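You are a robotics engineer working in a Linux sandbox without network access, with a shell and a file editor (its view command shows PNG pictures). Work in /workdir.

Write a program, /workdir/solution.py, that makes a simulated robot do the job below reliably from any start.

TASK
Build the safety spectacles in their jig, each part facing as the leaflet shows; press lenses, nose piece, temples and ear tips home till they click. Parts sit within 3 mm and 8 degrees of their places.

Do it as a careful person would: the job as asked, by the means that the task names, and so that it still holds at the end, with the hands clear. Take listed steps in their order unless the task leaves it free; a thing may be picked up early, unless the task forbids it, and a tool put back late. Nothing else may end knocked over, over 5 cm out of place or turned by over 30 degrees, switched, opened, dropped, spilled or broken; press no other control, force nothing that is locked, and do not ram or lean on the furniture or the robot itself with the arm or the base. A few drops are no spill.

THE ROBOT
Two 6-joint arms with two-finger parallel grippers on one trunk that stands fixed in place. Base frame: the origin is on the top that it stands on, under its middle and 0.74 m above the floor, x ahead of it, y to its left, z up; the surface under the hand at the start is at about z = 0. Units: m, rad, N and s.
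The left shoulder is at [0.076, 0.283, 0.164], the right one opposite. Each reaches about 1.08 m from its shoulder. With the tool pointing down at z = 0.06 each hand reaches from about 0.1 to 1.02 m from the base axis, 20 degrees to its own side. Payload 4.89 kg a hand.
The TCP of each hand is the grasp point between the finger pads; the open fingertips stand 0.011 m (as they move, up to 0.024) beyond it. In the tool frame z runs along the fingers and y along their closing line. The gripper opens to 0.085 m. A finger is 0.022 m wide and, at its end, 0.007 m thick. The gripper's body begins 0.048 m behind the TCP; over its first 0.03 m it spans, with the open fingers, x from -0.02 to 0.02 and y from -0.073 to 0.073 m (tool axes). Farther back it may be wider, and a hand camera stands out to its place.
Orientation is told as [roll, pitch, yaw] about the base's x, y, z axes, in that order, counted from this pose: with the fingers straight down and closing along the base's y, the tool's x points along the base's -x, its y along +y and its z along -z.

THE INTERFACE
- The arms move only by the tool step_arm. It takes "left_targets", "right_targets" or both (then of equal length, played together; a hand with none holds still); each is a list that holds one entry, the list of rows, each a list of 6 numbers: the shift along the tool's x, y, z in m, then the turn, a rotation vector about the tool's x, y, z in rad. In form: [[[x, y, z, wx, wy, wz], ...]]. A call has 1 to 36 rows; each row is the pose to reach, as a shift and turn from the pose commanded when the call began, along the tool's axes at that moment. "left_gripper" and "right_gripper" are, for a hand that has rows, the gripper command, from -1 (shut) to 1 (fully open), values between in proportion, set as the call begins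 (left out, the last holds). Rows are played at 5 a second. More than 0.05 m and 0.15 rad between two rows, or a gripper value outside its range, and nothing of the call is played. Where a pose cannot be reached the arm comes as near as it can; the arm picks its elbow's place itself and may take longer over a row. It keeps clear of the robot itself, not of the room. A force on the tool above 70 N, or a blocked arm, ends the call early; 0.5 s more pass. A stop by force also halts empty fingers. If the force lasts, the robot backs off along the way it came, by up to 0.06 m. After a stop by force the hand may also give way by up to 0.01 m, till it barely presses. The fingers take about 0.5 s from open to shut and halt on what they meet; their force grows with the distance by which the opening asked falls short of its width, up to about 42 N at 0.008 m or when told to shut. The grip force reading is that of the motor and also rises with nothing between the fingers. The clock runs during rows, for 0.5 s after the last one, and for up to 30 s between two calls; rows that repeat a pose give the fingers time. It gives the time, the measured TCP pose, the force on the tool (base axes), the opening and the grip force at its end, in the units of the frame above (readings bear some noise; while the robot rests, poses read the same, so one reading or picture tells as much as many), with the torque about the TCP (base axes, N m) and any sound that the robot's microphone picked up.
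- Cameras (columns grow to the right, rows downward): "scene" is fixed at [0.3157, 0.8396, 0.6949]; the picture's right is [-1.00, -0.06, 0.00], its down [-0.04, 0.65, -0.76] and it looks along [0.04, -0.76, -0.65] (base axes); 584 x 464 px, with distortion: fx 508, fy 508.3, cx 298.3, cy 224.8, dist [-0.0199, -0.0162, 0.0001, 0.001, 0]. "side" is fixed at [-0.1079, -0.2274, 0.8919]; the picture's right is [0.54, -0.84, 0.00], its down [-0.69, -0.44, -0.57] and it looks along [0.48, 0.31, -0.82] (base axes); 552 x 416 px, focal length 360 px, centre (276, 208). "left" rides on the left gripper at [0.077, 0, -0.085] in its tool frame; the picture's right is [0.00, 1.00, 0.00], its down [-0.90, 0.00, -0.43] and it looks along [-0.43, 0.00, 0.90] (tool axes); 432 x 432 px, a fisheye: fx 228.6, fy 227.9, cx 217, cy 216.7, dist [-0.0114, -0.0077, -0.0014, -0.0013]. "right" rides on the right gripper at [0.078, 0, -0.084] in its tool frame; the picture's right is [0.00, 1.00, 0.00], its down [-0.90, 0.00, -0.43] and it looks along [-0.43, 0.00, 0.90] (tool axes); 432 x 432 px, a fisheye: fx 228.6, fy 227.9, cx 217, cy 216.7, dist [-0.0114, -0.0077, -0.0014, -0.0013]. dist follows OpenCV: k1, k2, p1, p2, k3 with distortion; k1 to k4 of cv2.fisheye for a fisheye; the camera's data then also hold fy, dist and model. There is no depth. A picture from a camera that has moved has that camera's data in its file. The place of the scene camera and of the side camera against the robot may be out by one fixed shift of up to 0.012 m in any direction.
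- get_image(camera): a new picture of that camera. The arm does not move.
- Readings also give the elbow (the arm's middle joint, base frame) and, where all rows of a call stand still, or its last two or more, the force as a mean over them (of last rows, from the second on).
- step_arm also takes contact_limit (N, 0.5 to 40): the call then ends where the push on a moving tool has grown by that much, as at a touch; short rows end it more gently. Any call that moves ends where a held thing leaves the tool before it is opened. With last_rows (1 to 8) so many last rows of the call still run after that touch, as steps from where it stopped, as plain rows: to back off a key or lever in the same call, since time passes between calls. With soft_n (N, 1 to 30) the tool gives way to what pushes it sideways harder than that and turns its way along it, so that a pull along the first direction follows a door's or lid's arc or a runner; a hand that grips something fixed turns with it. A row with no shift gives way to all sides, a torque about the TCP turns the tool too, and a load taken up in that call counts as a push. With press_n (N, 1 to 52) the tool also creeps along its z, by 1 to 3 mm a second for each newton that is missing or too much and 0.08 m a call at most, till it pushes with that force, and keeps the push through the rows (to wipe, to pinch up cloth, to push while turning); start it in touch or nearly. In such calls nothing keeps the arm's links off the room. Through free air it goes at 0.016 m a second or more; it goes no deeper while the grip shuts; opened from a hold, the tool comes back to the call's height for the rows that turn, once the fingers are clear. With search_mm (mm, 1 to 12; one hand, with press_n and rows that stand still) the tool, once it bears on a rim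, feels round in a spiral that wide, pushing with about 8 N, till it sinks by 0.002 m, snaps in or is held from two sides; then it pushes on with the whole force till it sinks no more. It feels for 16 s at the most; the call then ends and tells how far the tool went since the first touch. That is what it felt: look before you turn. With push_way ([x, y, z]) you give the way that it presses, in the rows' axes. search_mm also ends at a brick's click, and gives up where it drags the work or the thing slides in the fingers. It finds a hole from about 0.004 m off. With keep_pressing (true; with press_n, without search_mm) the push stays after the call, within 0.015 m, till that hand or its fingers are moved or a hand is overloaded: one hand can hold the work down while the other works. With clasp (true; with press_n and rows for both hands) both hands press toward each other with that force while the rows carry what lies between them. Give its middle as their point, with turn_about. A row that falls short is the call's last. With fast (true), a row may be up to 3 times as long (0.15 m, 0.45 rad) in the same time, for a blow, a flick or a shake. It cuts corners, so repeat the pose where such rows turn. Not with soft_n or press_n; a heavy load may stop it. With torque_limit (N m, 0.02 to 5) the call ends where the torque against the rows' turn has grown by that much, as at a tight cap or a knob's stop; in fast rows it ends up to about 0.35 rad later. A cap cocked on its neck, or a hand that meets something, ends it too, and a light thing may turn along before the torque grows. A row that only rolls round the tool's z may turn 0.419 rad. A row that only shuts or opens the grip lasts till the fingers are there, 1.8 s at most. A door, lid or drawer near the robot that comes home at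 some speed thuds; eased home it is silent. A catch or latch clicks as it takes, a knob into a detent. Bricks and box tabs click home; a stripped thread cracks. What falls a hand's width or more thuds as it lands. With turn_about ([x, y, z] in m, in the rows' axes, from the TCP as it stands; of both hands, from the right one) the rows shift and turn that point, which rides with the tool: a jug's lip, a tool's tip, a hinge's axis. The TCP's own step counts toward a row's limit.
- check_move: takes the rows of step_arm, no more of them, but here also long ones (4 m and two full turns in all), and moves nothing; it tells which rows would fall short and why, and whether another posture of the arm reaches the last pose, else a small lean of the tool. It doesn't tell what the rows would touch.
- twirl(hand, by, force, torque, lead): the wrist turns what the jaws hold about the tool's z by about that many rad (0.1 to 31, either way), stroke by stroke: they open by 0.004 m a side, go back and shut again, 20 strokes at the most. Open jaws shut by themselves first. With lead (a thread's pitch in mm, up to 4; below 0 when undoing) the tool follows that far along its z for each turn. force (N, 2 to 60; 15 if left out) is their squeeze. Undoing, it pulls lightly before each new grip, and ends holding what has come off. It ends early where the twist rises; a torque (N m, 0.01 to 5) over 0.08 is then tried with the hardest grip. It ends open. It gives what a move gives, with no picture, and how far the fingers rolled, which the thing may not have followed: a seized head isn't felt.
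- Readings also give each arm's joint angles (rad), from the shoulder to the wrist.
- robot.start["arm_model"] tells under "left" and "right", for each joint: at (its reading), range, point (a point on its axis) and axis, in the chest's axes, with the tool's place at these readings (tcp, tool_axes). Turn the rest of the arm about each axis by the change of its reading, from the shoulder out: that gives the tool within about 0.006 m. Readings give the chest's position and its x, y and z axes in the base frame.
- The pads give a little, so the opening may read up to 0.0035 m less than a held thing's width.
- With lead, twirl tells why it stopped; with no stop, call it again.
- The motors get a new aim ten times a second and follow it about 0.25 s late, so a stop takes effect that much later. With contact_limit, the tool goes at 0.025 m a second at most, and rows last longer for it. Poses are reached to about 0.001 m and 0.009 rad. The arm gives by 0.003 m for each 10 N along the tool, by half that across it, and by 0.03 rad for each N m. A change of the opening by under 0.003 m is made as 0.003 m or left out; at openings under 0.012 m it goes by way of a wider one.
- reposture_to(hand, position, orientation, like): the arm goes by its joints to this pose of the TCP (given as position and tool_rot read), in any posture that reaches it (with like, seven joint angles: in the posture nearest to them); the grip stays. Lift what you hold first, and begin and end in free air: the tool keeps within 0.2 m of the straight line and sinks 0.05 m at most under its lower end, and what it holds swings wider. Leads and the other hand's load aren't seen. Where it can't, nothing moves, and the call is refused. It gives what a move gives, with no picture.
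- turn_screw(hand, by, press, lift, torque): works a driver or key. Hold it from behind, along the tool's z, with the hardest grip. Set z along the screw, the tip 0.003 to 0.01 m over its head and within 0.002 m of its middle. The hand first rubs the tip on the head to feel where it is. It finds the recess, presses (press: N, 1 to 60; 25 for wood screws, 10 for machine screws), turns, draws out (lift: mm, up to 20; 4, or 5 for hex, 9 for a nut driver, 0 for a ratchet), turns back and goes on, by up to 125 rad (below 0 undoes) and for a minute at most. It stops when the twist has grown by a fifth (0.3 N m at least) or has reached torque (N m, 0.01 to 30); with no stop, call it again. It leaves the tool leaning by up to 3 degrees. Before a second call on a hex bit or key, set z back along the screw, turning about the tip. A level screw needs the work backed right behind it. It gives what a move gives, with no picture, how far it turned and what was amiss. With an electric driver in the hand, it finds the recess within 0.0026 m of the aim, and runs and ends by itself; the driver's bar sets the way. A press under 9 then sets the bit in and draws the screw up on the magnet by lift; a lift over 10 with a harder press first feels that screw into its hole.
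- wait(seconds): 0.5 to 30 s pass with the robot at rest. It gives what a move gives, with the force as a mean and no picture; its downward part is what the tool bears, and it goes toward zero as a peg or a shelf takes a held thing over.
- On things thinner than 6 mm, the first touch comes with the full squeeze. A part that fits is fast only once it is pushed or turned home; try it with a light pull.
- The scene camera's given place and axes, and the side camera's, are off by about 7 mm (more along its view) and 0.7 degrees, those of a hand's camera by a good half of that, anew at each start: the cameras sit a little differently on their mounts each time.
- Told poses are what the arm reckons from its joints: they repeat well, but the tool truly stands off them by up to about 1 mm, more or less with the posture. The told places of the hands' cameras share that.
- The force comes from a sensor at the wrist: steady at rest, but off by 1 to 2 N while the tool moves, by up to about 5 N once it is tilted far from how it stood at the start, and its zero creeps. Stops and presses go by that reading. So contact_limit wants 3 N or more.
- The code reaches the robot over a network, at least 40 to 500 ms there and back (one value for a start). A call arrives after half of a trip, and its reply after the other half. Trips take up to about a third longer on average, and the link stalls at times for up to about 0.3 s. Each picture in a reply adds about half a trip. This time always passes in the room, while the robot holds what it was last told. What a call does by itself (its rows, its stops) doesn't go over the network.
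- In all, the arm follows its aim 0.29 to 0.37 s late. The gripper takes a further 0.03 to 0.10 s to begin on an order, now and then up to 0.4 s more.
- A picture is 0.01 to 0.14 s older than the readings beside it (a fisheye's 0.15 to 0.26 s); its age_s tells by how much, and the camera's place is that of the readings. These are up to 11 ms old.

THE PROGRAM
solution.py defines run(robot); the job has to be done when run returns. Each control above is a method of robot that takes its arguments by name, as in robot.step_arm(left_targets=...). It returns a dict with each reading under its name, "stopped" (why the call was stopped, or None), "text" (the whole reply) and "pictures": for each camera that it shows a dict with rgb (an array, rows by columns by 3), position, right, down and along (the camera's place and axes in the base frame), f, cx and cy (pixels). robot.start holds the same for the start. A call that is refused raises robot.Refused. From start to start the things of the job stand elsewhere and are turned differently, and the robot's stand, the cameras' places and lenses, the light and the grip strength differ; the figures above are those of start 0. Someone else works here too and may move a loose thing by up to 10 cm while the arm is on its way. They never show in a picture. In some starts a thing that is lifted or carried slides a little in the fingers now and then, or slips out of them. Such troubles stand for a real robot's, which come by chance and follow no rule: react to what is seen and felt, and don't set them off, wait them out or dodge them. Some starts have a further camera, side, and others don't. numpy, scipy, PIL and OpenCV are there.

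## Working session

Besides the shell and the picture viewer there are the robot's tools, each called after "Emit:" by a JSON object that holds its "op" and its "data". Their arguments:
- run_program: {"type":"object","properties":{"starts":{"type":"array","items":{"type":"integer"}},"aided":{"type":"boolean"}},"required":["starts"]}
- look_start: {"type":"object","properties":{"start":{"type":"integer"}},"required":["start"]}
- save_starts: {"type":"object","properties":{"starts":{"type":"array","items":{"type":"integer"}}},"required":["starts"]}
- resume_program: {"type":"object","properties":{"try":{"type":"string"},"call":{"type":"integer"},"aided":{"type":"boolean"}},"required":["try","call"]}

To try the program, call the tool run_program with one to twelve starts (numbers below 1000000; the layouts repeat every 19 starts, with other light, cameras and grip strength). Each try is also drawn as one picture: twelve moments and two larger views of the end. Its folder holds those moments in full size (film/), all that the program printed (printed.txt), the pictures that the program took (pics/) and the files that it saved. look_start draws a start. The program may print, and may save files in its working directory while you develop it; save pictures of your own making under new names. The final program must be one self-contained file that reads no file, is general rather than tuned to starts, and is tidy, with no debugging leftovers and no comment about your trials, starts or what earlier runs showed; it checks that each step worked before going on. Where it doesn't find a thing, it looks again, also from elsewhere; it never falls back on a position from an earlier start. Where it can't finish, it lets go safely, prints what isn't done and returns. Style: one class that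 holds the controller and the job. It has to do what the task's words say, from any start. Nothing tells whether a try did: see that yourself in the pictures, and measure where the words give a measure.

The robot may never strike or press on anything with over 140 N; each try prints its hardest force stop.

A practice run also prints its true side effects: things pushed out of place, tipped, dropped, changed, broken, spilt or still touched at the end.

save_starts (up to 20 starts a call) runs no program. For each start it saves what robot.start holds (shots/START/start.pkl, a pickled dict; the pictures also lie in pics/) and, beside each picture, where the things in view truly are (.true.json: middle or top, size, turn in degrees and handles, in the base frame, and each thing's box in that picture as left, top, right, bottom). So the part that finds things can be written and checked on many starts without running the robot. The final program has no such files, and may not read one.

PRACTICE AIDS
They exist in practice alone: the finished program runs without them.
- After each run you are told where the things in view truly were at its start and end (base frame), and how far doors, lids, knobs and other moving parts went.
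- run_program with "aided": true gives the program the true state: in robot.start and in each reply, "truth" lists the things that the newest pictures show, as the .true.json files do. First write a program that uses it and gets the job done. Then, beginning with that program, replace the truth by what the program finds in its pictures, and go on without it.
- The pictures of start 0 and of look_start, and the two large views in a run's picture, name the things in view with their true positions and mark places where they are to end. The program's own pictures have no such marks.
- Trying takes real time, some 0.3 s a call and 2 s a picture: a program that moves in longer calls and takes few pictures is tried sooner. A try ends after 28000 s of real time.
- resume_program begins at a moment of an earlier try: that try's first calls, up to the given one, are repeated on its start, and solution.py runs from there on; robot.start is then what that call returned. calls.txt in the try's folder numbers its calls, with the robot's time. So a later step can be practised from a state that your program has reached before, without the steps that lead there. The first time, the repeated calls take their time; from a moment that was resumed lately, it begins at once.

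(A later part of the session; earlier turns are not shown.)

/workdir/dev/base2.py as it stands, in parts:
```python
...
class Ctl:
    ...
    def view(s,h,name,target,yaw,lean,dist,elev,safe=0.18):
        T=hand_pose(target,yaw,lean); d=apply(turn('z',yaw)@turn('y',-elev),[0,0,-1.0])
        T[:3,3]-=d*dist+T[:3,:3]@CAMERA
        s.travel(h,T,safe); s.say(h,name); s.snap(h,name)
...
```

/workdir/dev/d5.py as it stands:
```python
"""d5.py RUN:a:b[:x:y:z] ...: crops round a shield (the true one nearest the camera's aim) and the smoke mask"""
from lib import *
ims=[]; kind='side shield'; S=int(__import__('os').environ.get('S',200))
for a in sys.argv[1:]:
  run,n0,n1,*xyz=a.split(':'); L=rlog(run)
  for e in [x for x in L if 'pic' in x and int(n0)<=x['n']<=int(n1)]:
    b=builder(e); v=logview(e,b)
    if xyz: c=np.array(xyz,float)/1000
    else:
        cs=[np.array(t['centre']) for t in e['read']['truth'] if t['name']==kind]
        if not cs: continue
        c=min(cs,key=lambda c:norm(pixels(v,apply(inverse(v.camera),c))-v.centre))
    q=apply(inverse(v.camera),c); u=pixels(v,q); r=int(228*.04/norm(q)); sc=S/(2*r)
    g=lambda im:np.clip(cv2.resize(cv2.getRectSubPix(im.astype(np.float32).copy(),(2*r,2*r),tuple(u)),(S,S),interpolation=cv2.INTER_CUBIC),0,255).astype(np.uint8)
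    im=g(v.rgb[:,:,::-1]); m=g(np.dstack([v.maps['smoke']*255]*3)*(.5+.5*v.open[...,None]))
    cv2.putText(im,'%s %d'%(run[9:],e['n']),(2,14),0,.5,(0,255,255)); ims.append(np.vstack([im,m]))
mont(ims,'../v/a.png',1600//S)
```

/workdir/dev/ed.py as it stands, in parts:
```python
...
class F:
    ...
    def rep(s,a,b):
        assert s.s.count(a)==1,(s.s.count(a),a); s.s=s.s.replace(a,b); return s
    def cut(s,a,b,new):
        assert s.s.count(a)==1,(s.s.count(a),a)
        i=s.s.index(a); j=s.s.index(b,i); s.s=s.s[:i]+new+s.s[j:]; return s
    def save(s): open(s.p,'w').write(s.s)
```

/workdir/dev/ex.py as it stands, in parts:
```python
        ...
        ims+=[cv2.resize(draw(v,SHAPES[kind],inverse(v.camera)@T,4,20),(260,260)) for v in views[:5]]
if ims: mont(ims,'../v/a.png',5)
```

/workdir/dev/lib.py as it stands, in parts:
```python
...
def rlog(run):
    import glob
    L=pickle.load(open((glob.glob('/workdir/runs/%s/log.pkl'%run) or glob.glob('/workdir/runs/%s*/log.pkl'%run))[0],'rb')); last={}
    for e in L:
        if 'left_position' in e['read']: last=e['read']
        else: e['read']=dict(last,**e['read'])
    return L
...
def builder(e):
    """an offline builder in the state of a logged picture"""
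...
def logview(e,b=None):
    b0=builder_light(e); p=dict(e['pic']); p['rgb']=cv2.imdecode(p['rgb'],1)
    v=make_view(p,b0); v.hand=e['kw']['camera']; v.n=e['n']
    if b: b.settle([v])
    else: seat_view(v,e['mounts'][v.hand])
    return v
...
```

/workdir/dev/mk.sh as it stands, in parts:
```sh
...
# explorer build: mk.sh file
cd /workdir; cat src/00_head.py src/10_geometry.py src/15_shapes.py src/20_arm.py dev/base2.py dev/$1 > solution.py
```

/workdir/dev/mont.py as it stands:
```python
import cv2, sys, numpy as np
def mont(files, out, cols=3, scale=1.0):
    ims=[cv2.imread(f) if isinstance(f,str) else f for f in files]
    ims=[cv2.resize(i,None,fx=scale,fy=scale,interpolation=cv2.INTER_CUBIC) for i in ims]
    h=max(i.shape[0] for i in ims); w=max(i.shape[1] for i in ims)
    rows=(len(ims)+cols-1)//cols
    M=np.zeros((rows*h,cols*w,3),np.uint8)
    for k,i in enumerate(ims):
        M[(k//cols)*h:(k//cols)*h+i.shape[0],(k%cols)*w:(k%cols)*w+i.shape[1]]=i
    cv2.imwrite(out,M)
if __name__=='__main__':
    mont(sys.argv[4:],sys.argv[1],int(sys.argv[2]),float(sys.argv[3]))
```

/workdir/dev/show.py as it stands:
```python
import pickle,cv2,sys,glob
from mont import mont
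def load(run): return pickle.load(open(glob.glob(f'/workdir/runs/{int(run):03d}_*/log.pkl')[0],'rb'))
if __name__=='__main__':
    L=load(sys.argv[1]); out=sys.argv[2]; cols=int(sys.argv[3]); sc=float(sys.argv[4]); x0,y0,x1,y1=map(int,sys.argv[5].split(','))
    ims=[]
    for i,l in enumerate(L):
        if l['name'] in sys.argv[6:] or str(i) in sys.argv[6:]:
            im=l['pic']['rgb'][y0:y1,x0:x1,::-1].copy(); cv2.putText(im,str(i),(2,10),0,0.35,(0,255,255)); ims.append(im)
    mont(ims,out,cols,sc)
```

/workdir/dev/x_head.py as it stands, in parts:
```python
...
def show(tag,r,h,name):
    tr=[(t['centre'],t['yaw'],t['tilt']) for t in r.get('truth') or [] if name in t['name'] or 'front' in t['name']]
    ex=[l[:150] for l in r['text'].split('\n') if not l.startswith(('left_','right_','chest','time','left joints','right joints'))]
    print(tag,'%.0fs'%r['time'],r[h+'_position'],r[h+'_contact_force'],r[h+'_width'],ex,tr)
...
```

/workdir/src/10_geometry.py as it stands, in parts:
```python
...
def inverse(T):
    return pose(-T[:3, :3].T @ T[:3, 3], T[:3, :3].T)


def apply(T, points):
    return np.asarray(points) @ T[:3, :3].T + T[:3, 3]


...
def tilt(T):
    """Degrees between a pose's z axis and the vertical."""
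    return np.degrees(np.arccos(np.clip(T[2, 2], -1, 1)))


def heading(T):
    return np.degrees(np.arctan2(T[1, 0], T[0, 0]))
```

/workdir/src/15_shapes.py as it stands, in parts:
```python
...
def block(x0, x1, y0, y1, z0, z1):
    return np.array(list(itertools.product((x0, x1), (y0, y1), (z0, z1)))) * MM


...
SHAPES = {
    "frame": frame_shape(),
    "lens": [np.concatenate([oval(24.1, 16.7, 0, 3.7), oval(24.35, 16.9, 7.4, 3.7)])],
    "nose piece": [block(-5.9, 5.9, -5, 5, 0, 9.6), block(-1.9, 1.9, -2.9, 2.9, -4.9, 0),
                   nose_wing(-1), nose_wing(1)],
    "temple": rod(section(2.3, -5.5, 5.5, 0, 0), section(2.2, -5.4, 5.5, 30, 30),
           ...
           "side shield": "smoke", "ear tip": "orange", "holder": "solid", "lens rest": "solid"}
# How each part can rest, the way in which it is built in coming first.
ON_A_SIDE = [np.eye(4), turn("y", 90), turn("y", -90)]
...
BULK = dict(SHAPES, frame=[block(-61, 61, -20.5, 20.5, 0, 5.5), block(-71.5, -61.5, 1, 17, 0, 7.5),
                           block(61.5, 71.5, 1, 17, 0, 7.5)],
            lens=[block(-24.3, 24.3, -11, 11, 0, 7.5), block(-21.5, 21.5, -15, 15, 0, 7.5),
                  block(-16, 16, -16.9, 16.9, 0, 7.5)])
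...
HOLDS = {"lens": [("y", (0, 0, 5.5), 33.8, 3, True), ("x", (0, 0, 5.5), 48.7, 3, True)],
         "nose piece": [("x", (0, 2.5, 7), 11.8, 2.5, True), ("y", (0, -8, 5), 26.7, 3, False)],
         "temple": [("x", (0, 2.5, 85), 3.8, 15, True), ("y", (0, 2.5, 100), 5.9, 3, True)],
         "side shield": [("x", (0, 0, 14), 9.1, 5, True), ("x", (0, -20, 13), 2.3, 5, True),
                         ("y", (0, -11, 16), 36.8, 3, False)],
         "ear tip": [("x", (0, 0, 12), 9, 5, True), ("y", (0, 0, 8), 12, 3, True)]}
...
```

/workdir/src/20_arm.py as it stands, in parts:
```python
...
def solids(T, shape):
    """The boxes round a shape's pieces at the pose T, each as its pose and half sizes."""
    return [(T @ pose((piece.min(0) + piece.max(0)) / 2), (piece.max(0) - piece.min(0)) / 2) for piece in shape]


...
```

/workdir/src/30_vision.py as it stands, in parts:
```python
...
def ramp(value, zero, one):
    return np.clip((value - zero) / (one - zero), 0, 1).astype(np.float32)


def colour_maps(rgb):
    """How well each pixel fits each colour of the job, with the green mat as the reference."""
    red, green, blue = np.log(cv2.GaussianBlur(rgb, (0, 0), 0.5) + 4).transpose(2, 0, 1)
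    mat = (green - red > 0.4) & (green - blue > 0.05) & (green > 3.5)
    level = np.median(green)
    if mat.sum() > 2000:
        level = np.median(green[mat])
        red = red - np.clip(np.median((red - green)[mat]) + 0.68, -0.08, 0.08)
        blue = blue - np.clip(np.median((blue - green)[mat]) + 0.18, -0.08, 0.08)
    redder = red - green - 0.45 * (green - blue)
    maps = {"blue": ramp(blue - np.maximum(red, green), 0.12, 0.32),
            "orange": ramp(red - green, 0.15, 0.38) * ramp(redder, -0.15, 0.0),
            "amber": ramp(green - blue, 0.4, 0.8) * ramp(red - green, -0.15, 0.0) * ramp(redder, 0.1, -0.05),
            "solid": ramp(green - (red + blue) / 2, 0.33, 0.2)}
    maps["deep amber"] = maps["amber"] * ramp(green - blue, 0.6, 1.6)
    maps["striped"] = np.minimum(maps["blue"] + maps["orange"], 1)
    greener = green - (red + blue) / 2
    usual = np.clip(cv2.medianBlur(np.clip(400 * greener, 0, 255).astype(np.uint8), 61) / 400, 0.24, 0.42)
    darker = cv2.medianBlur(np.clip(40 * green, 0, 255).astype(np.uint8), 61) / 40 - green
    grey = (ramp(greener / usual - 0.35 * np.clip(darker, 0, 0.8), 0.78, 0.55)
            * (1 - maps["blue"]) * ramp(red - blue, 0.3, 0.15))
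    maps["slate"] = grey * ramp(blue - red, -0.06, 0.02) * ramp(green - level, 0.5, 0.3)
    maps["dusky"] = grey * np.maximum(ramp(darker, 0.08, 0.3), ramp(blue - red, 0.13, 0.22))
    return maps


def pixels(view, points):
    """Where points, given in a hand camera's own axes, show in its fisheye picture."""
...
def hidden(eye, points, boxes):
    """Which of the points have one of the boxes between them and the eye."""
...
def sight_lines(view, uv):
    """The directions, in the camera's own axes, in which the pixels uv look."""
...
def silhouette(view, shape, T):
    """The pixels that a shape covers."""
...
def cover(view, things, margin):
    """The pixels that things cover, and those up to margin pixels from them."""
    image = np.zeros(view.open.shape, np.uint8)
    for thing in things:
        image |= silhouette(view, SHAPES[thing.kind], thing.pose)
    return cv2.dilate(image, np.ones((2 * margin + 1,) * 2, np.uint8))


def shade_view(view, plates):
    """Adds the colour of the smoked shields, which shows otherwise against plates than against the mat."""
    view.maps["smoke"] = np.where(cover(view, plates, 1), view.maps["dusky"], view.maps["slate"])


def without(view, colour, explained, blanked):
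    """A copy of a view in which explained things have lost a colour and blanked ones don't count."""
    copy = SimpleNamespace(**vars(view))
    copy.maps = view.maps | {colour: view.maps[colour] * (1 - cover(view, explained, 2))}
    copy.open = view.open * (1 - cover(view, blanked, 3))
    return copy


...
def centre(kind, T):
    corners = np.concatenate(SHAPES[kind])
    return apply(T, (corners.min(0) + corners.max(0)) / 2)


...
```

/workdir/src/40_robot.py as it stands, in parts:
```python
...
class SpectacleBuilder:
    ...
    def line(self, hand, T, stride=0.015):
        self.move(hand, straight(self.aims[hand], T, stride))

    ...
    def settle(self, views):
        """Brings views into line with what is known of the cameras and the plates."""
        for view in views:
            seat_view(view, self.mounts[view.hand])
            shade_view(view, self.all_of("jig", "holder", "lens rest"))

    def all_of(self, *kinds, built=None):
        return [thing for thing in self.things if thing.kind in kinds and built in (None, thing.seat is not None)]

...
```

View /workdir/v/a.png

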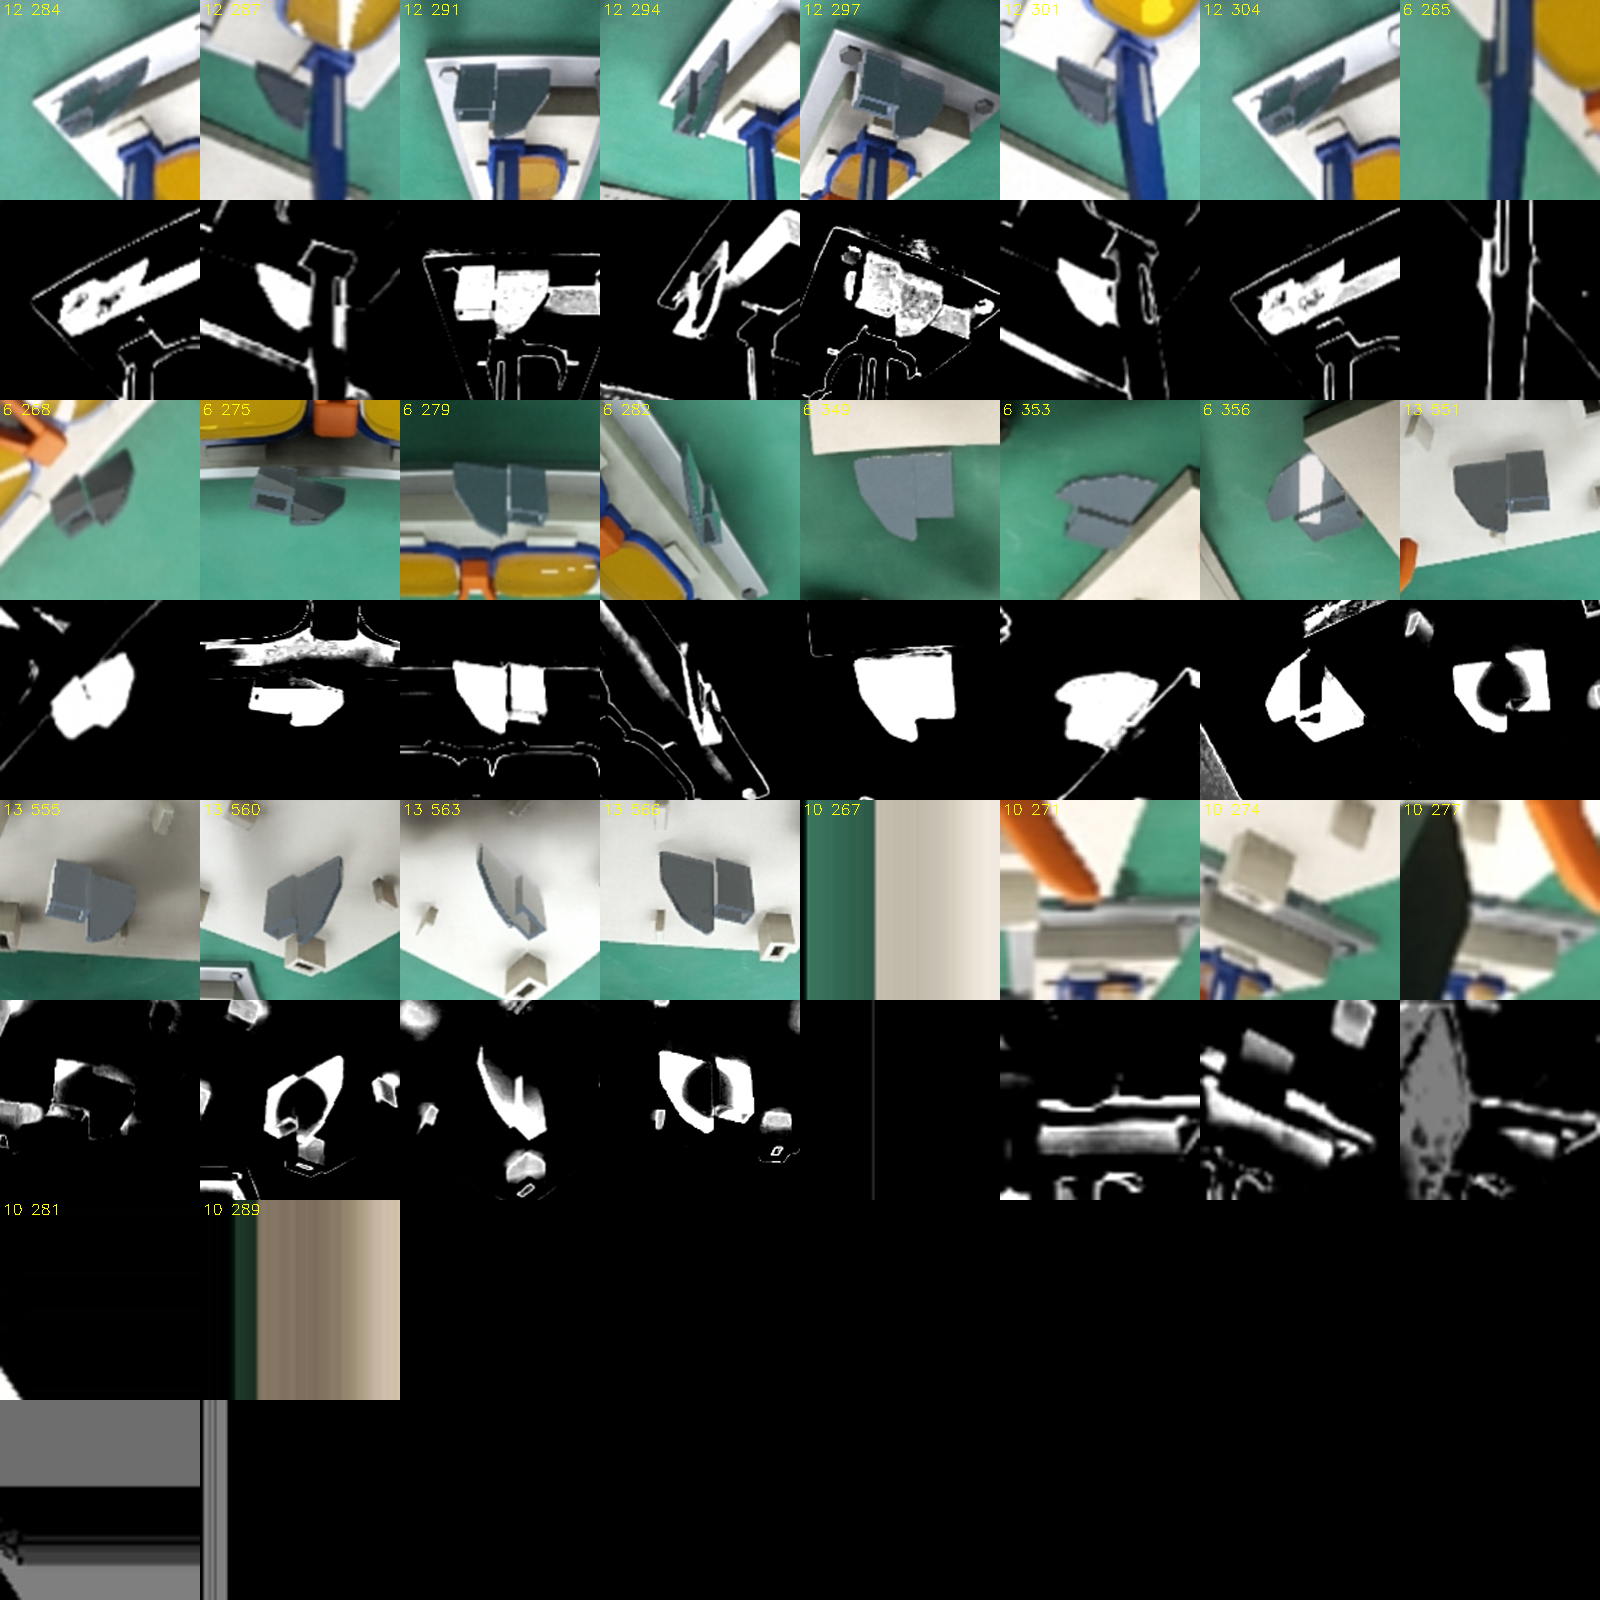

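```bash
cd /workdir/dev; ls ../runs | grep -E '^02' | tr '\n' ' '; cat > px.py <<'EOF'
"""collect labelled pixels round shields: px.pkl"""
from lib import *
import glob,os
from multiprocessing import Pool
def one(run):
    try: L=rlog(run)
    except Exception: return []
    out=[]; P=[e for e in L if 'pic' in e and e.get('things') and len(e['things'])>5]
    for k,e in enumerate(P):
        if e.get('held') or not e['read'].get('truth'): continue
        if not any(w in e['where'] for w in('examine','overview','pick')): continue
        tr=[t for t in e['read']['truth'] if t['name']=='side shield']
        b=builder(e); v=logview(e,b); sil=np.zeros(v.open.shape,np.uint8); anysh=sil.copy(); poses=[]
        for t in tr:
            c=np.array(t['centre']); q=apply(inverse(v.camera),c); u=pixels(v,q)
            if q[2]<.03: continue
            cv2.circle(anysh,(int(u[0]),int(u[1])),int(228*.03/norm(q))+2,1,-1)
            best=None
            for f in P[k:k+8]+P[max(0,k-30):k][::-1]+P[k+8:]:
                for th in f['things']:
                    if th['kind']=='side shield' and norm(centre('side shield',th['pose'])-c)<.003 and abs(tilt(th['pose'])-t['tilt'])<5 and (t['tilt']>60 or abs((heading(th['pose'])-t['yaw']+180)%360-180)<5) and (best is None or th['score']>best['score']): best=th
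            if best is None: continue
            T=best['pose']; s=silhouette(v,SHAPES['side shield'],T)
            uv=np.argwhere(s)[:,::-1]
            if not len(uv): continue
            ln=sight_lines(v,uv)@v.camera[:3,:3].T; bx=[x for th in b.things if th.kind!='side shield' for x in solids(th.pose,BULK[th.kind])]
            hid=hidden(v.camera[:3,3],v.camera[:3,3]+ln*(norm(q)+.005),bx); s2=s.copy(); s2[uv[hid,1],uv[hid,0]]=0
            sil|=cv2.erode(s2,np.ones((3,3),np.uint8)); poses.append(T)
            m=np.zeros_like(sil); cv2.circle(m,(int(u[0]),int(u[1])),int(228*.03/norm(q))+2,1,-1); anysh&=~m|cv2.dilate(s,np.ones((7,7),np.uint8))
        out.append(dict(run=run,n=e['n'],sil=np.packbits(sil),unknown=np.packbits(anysh&~sil&1),poses=poses,where=e['where']))
    return out
if __name__=='__main__':
    runs=[os.path.basename(os.path.dirname(f)) for f in sorted(glob.glob('/workdir/runs/02[1-4]*/log.pkl'))]
    with Pool(4) as p: R=sum(p.map(one,runs,1),[])
    pickle.dump(R,open('px.pkl','wb')); print(len(R),sum(len(r['poses'])>0 for r in R))
EOF
nproc; free -g | head -2; time python px.py
```

```text
020_start0 020_start1 020_start2 020_start3 021_start3 022_start3 023_start0 023_start1 023_start2 023_start3 023_start7 023_start9 024_start0 024_start10 024_start12 024_start13 024_start2 024_start26 024_start4 024_start5 024_start6 024_start8 2
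               total        used        free      shared  buff/cache   available
Mem:               3           0           3           0           0           3
756 628
real	0m21.696s
user	0m39.215s
sys	0m0.835s
```

```bash
cd /workdir/dev; cat > px2.py <<'EOF'
from lib import *
R=pickle.load(open('px.pkl','rb')); rng=np.random.default_rng(0); D={}
def feats(rgb):
    red,green,blue=np.log(cv2.GaussianBlur(rgb,(0,0),.5)+4).transpose(2,0,1)
    mat=(green-red>.4)&(green-blue>.05)&(green>3.5); level=np.median(green)
    if mat.sum()>2000:
        level=np.median(green[mat]); red=red-np.clip(np.median((red-green)[mat])+.68,-.08,.08); blue=blue-np.clip(np.median((blue-green)[mat])+.18,-.08,.08)
    return np.dstack([blue-red,green-(red+blue)/2,green-level,green])
cur=None
for r in R:
    if r['run']!=cur: cur=r['run']; L=rlog(cur)
    if 'overview' in r['where'] and rng.random()<.5: continue
    e=L[r['n']-1]; b=builder(e); v=logview(e,b); F=feats(v.rgb); sh=v.open.shape
    sil=np.unpackbits(r['sil']).reshape(sh)>0; unk=np.unpackbits(r['unknown']).reshape(sh)>0
    others=cover(v,[t for t in b.things if t.kind in HOLDS or t.kind in('frame','leaflet')],4)>0; ok=(v.open>0)
    cov={k:cover(v,b.all_of(k),0)>0 for k in('jig','holder','lens rest')}; plates=cover(v,b.all_of('jig','holder','lens rest'),4)>0
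    table=silhouette(v,[block(120,480,-350,400,0,1)],np.eye(4))>0
    C={'s-mat':sil&~plates,'mat':table&~plates&~others&~unk&~sil}
    for k in cov: C['s-'+k]=sil&cov[k]; C[k]=(cv2.erode(cov[k].astype(np.uint8),np.ones((5,5),np.uint8))>0)&~others&~unk&~sil
    for k,m in C.items():
        f=F[m&ok]
        if len(f): D.setdefault(k,[]).append(f[rng.integers(len(f),size=min(len(f),150 if k[:2]=='s-' else 300))])
D={k:np.concatenate(v) for k,v in D.items()}; pickle.dump(D,open('px2.pkl','wb'))
ims=[]
for k in('mat','jig','holder','lens rest'):
    row=[]
    for (i,j,xr,yr) in((0,1,(-.5,.8),(-.2,.6)),(0,2,(-.5,.8),(-1.6,1.)),(1,2,(-.2,.6),(-1.6,1.))):
        im=np.zeros((300,400,3),np.float32)
        for ch,kk in((2,'s-'+k),(1,k)):
            if kk not in D: continue
            h=np.histogram2d(D[kk][:,j],D[kk][:,i],(100,133),(yr,xr))[0][::-1]; im[...,ch]=cv2.resize(np.log1p(h/len(D[kk])*3e4)/5,(400,300),interpolation=cv2.INTER_NEAREST)
        im=np.clip(im*255,0,255).astype(np.uint8)
        for x in np.arange(-.4,.9,.2): u=int((x-xr[0])/(xr[1]-xr[0])*400); cv2.line(im,(u,0),(u,300),(110,60,0)); cv2.putText(im,'%.1f'%x,(u,295),0,.35,(255,255,255))
        for y in np.arange(-1.6,1.1,.2 if j==1 else .4): w=int(300-(y-yr[0])/(yr[1]-yr[0])*300); cv2.line(im,(0,w),(400,w),(110,60,0)); cv2.putText(im,'%.1f'%y,(0,w),0,.35,(255,255,255))
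        cv2.putText(im,'%s x=%s y=%s'%(k,('b-r','greener','light')[i],('b-r','greener','light')[j]),(60,14),0,.5,(255,255,255)); ims.append(im)
mont(ims,'../v/a.png',3); print({k:len(v) for k,v in D.items()})
EOF
python px2.py
```

```text
{'s-mat': 57886, 'mat': 205910, 'jig': 174405, 'holder': 139655, 'lens rest': 137810, 's-holder': 10753, 's-jig': 22831, 's-lens rest': 3830}
```

View /workdir/v/a.png

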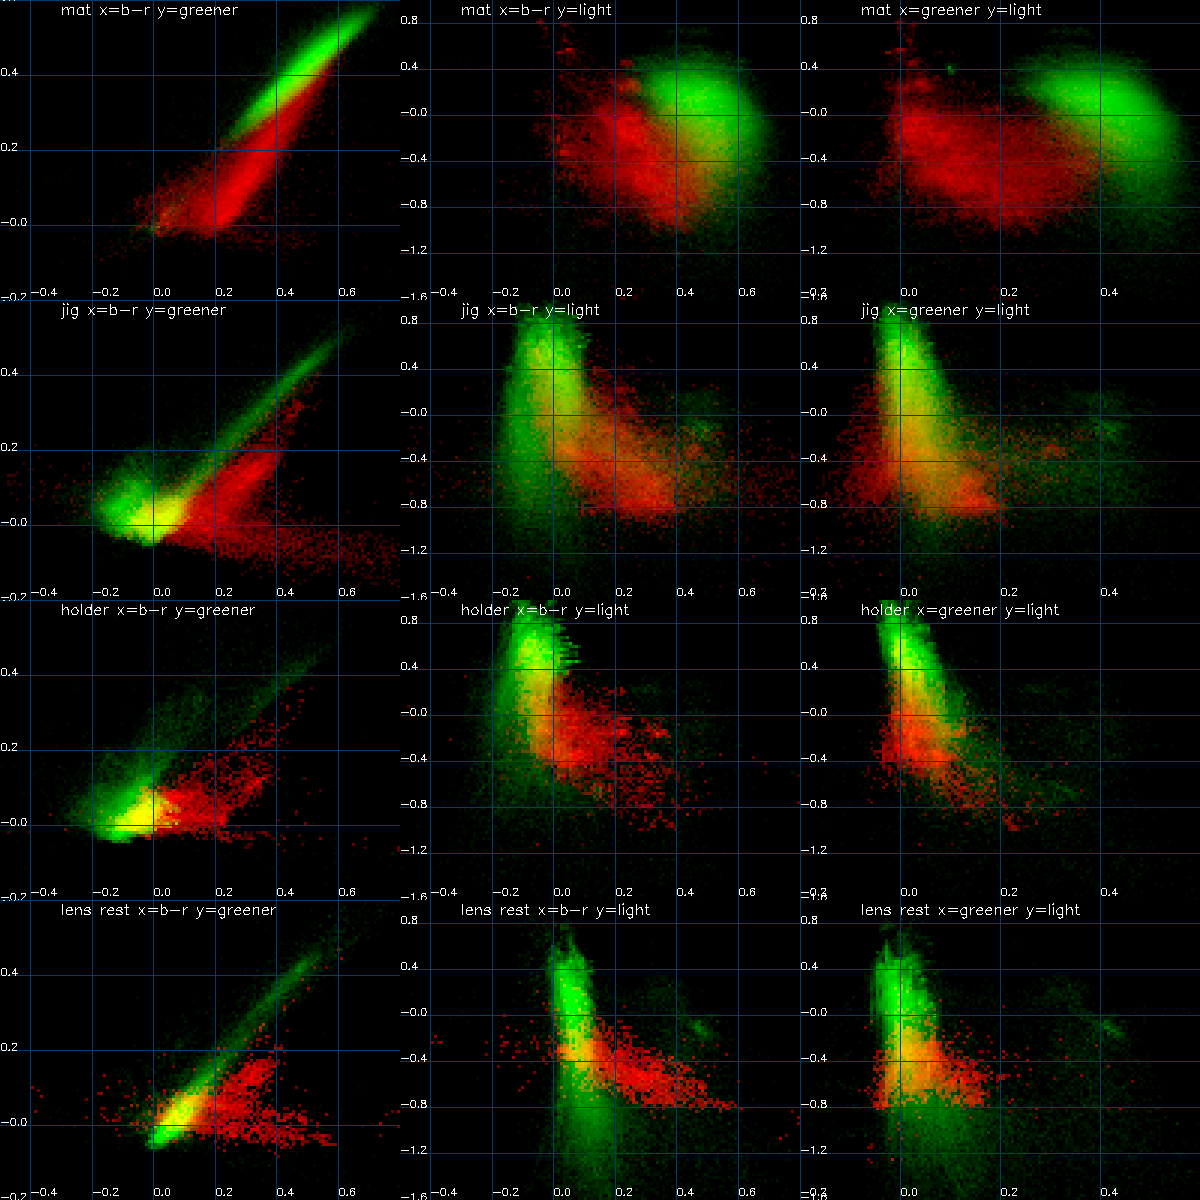

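```bash
cd /workdir/dev; cat > px3.py <<'EOF'
from lib import *
D=pickle.load(open('px2.pkl','rb')); ims=[]
for k in('mat','jig','holder','lens rest'):
    im=np.zeros((400,600,3),np.float32); xr,yr=(-.35,.35),(-1.6,1.)
    for ch,kk in((2,'s-'+k),(1,k)):
        u=.8*D[kk][:,0]-D[kk][:,1]
        h=np.histogram2d(D[kk][:,2],u,(100,150),(yr,xr))[0][::-1]; im[...,ch]=cv2.resize(np.log1p(h/len(u)*3e4)/5,(600,400),interpolation=cv2.INTER_NEAREST)
    im=np.clip(im*255,0,255).astype(np.uint8)
    for x in np.arange(-.3,.35,.1): u=int((x-xr[0])/(xr[1]-xr[0])*600); cv2.line(im,(u,0),(u,400),(110,60,0)); cv2.putText(im,'%.1f'%x,(u,395),0,.35,(255,255,255))
    for y in np.arange(-1.6,1.1,.4): w=int(400-(y-yr[0])/(yr[1]-yr[0])*400); cv2.line(im,(0,w),(600,w),(110,60,0)); cv2.putText(im,'%.1f'%y,(0,w),0,.35,(255,255,255))
    cv2.putText(im,k,(60,14),0,.5,(255,255,255)); ims.append(im)
mont(ims,'../v/a.png',2)
EOF
python px3.py
```

```text
(no output)
```

View /workdir/v/a.png

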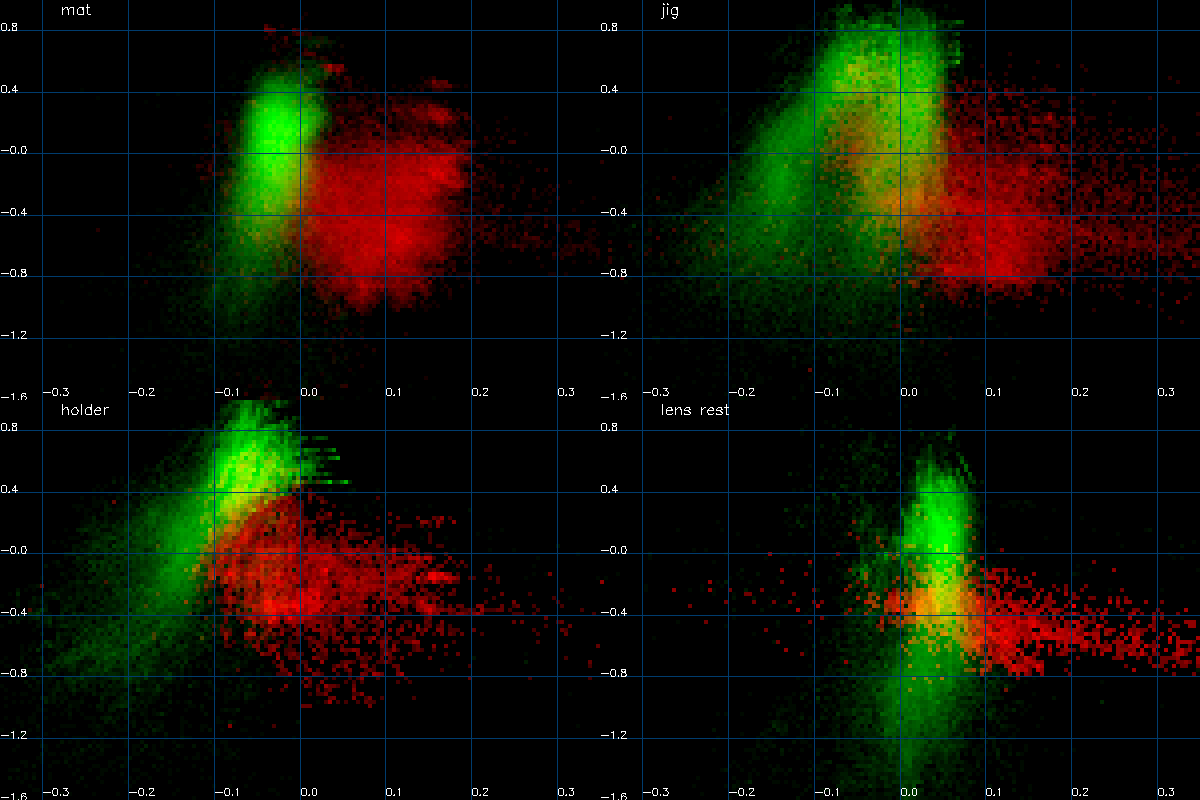

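```bash
cd /workdir/dev; python - <<'EOF'
from ed import F
f=F('../src/30_vision.py')
f.cut('''    greener = green - (red + blue) / 2
    usual''','''    return maps
''','''    maps["solid"] = np.maximum(maps["solid"], ramp(red - green, -0.4, -0.25))
    maps["cool"], maps["light"] = cv2.GaussianBlur(1.3 * blue - 0.3 * red - green, (0, 0), 0.6), green - level
''')
f.save()
EOF
cat ed.py; sed -n 8,32p ../src/30_vision.py
```

```text
"""tiny edit helper: f=F('src/..'); f.rep(a,b); f.cut(a,b,new); f.save()"""
class F:
    def __init__(s,p): s.p='/workdir/'+p; s.s=open(s.p).read()
    def rep(s,a,b):
        assert s.s.count(a)==1,(s.s.count(a),a); s.s=s.s.replace(a,b); return s
    def cut(s,a,b,new):
        assert s.s.count(a)==1,(s.s.count(a),a)
        i=s.s.index(a); j=s.s.index(b,i); s.s=s.s[:i]+new+s.s[j:]; return s
    def save(s): open(s.p,'w').write(s.s)

def colour_maps(rgb):
    """How well each pixel fits each colour of the job, with the green mat as the reference."""
    red, green, blue = np.log(cv2.GaussianBlur(rgb, (0, 0), 0.5) + 4).transpose(2, 0, 1)
    mat = (green - red > 0.4) & (green - blue > 0.05) & (green > 3.5)
    level = np.median(green)
    if mat.sum() > 2000:
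        level = np.median(green[mat])
        red = red - np.clip(np.median((red - green)[mat]) + 0.68, -0.08, 0.08)
        blue = blue - np.clip(np.median((blue - green)[mat]) + 0.18, -0.08, 0.08)
    redder = red - green - 0.45 * (green - blue)
    maps = {"blue": ramp(blue - np.maximum(red, green), 0.12, 0.32),
            "orange": ramp(red - green, 0.15, 0.38) * ramp(redder, -0.15, 0.0),
            "amber": ramp(green - blue, 0.4, 0.8) * ramp(red - green, -0.15, 0.0) * ramp(redder, 0.1, -0.05),
            "solid": ramp(green - (red + blue) / 2, 0.33, 0.2)}
    maps["deep amber"] = maps["amber"] * ramp(green - blue, 0.6, 1.6)
    maps["striped"] = np.minimum(maps["blue"] + maps["orange"], 1)
    greener = green - (red + blue) / 2
    usual = np.clip(cv2.medianBlur(np.clip(400 * greener, 0, 255).astype(np.uint8), 61) / 400, 0.24, 0.42)
    darker = cv2.medianBlur(np.clip(40 * green, 0, 255).astype(np.uint8), 61) / 40 - green
    grey = (ramp(greener / usual - 0.35 * np.clip(darker, 0, 0.8), 0.78, 0.55)
            * (1 - maps["blue"]) * ramp(red - blue, 0.3, 0.15))
    maps["slate"] = grey * ramp(blue - red, -0.06, 0.02) * ramp(green - level, 0.5, 0.3)
    maps["dusky"] = grey * np.maximum(ramp(darker, 0.08, 0.3), ramp(blue - red, 0.13, 0.22))
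    return mapsTraceback (most recent call last):
  File "<stdin>", line 2, in <module>
  File "/workdir/dev/ed.py", line 3, in __init__
    def __init__(s,p): s.p='/workdir/'+p; s.s=open(s.p).read()
                                              ~~~~^^^^^
FileNotFoundError: [Errno 2] No such file or directory: '/workdir/../src/30_vision.py'
```

```bash
cd /workdir/dev; cp -r ../src ../src_024; python - <<'EOF'
from ed import F
f=F('src/30_vision.py')
f.cut('''            "solid": ramp(green - (red''','''    return maps
''','''            "solid": np.maximum(ramp(green - (red + blue) / 2, 0.33, 0.2), ramp(red - green, -0.4, -0.25)),
            "cool": cv2.GaussianBlur(1.3 * blue - 0.3 * red - green, (0, 0), 0.6), "light": green - level}
    maps["deep amber"] = maps["amber"] * ramp(green - blue, 0.6, 1.6)
    maps["striped"] = np.minimum(maps["blue"] + maps["orange"], 1)
''')
f.cut('''def shade_view(view, plates):''','''def without(''','''def grown(image, margin):
    return cv2.dilate(image, np.ones((2 * margin + 1,) * 2, np.uint8))


def shade_view(view, plates):
    """Adds the colour of the smoked shields: cooler than whatever surface lies behind them, and not bright."""
    cool, light = view.maps["cool"], view.maps["light"]
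    behind = np.zeros(cool.shape, np.uint8)
    for plate in sorted(plates, key=lambda plate: -norm((plate.pose - view.camera)[:3, 3])):
        for piece, surface in zip(SHAPES[plate.kind], SURFACES[plate.kind]):
            behind[silhouette(view, [piece], plate.pose) > 0] = surface
    excess = np.ones_like(cool)
    for surface, (usual, slope) in enumerate(COOLNESS):
        over, own = cool - usual - slope * light, (behind == surface).astype(np.uint8)
        if (own * view.open).sum() > 1500:
            over -= np.clip(np.median(over[own * view.open > 0]), -0.03, 0.03)
        excess = np.where(grown(own, 1), np.minimum(excess, over), excess)
    smoke = ramp(excess, 0.022, 0.06) * ramp(light, 0.55, 0.35) * ramp(grown(cool, 2), 0.5, 0.3)
    gleam = cv2.morphologyEx(smoke, cv2.MORPH_CLOSE, cv2.getStructuringElement(cv2.MORPH_ELLIPSE, (15, 15)))
    view.maps["smoke"] = np.where((light > 0.3) & (behind == 0) & (view.maps["solid"] > 0.5), gleam, smoke)


''')
f.rep('''    return cv2.dilate(image, np.ones((2 * margin + 1,) * 2, np.uint8))


def grown''','''    return grown(image, margin)


def grown''')
f.save()
f=F('src/15_shapes.py')
f.rep('''# How each part can rest''','''# How cool the mat, cream, bare metal and grey look at the mat's brightness and for each step brighter,
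# and which of them the pieces of the fixtures show.
COOLNESS = ((-0.025, 0.03), (-0.135, 0.15), (0.0, 0.04), (0.04, 0.025))
SURFACES = {"jig": (2, 1, 1), "holder": (1, 1, 1, 1, 1), "lens rest": (3, 3, 3)}
# How each part can rest''').save()
EOF
S=160 python d5.py 024_start12:280:304:260:-92:25 024_start6:274:284:346:40:25 024_start6:344:360:462:-197:4 024_start13:545:566:216:-100:29 024_start8:408:426:193:95:22 024_start4:485:518:174:228:5  024_start10:325:340:308:-73:9 024_start26:417:430:297:166:51
```

```text
(no output)
```

View /workdir/v/a.png

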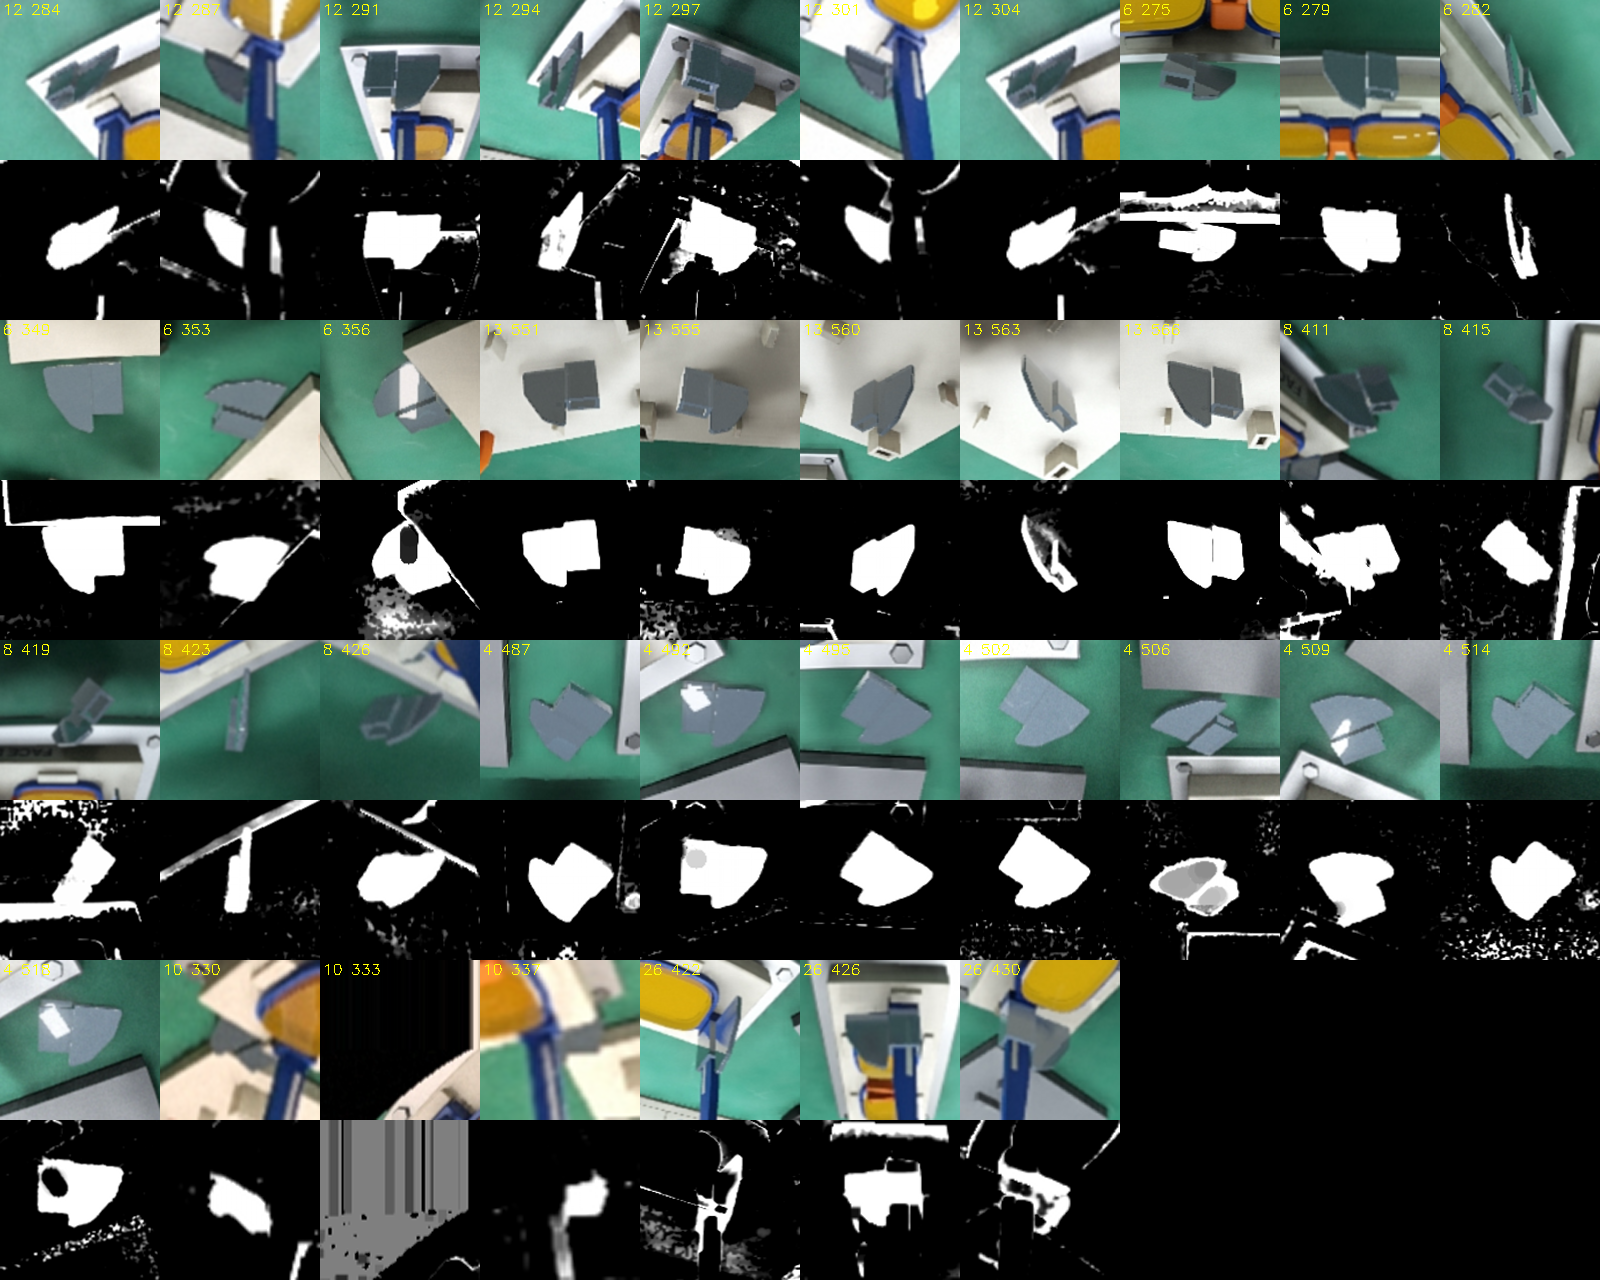

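```bash
cd /workdir/dev; python - <<'EOF'
from ed import F
f=F('src/30_vision.py')
f.rep('''            "solid": np.maximum(ramp(green - (red + blue) / 2, 0.33, 0.2), ramp(red - green, -0.4, -0.25)),
            "cool": cv2.GaussianBlur(1.3 * blue - 0.3 * red - green, (0, 0), 0.6), "light": green - level}
''','''            "solid": np.maximum(ramp(greener, 0.33, 0.2), ramp(red - green, -0.4, -0.25)),
            "cool": cv2.GaussianBlur(1.3 * blue - 0.3 * red - green, (0, 0), 0.6),
            "green": cv2.GaussianBlur(greener, (0, 0), 0.6), "light": green - level}
''')
f.rep("    redder = red - green - 0.45 * (green - blue)\n","    redder, greener = red - green - 0.45 * (green - blue), green - (red + blue) / 2\n")
f.rep('''    cool, light = view.maps["cool"], view.maps["light"]''','''    cool, green, light = (view.maps[name] for name in ("cool", "green", "light"))''')
f.cut('''        excess = np.where(grown(own, 1)''','''def without(''','''        possible = grown(own, 2) | (green > 0.15) * (surface == 0)
        excess = np.where(possible, np.minimum(excess, over), excess)
    smoke = (ramp(excess - 0.3 * np.maximum(green - 0.25, 0), 0.025, 0.06) * ramp(light - excess, 0.45, 0.25)
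             * ramp(grown(cool, 2), 0.5, 0.3))
    closed = cv2.morphologyEx(smoke, cv2.MORPH_CLOSE, cv2.getStructuringElement(cv2.MORPH_ELLIPSE, (21, 21)))
    view.maps["smoke"] = np.where((light > 0.3) & (green < 0.15) & (behind == 0), closed, smoke)


''')
f.save()
F('src/15_shapes.py').rep('"jig": (2, 1, 1)','"jig": (2, 2, 1)').save()
EOF
S=160 python d5.py 024_start12:280:304:260:-92:25 024_start6:274:284:346:40:25 024_start6:344:360:462:-197:4 024_start13:545:566:216:-100:29 024_start8:408:426:193:95:22 024_start4:485:518:174:228:5  024_start10:345:360:308:-73:9 024_start26:417:430:297:166:51
```

```text
(no output)
```

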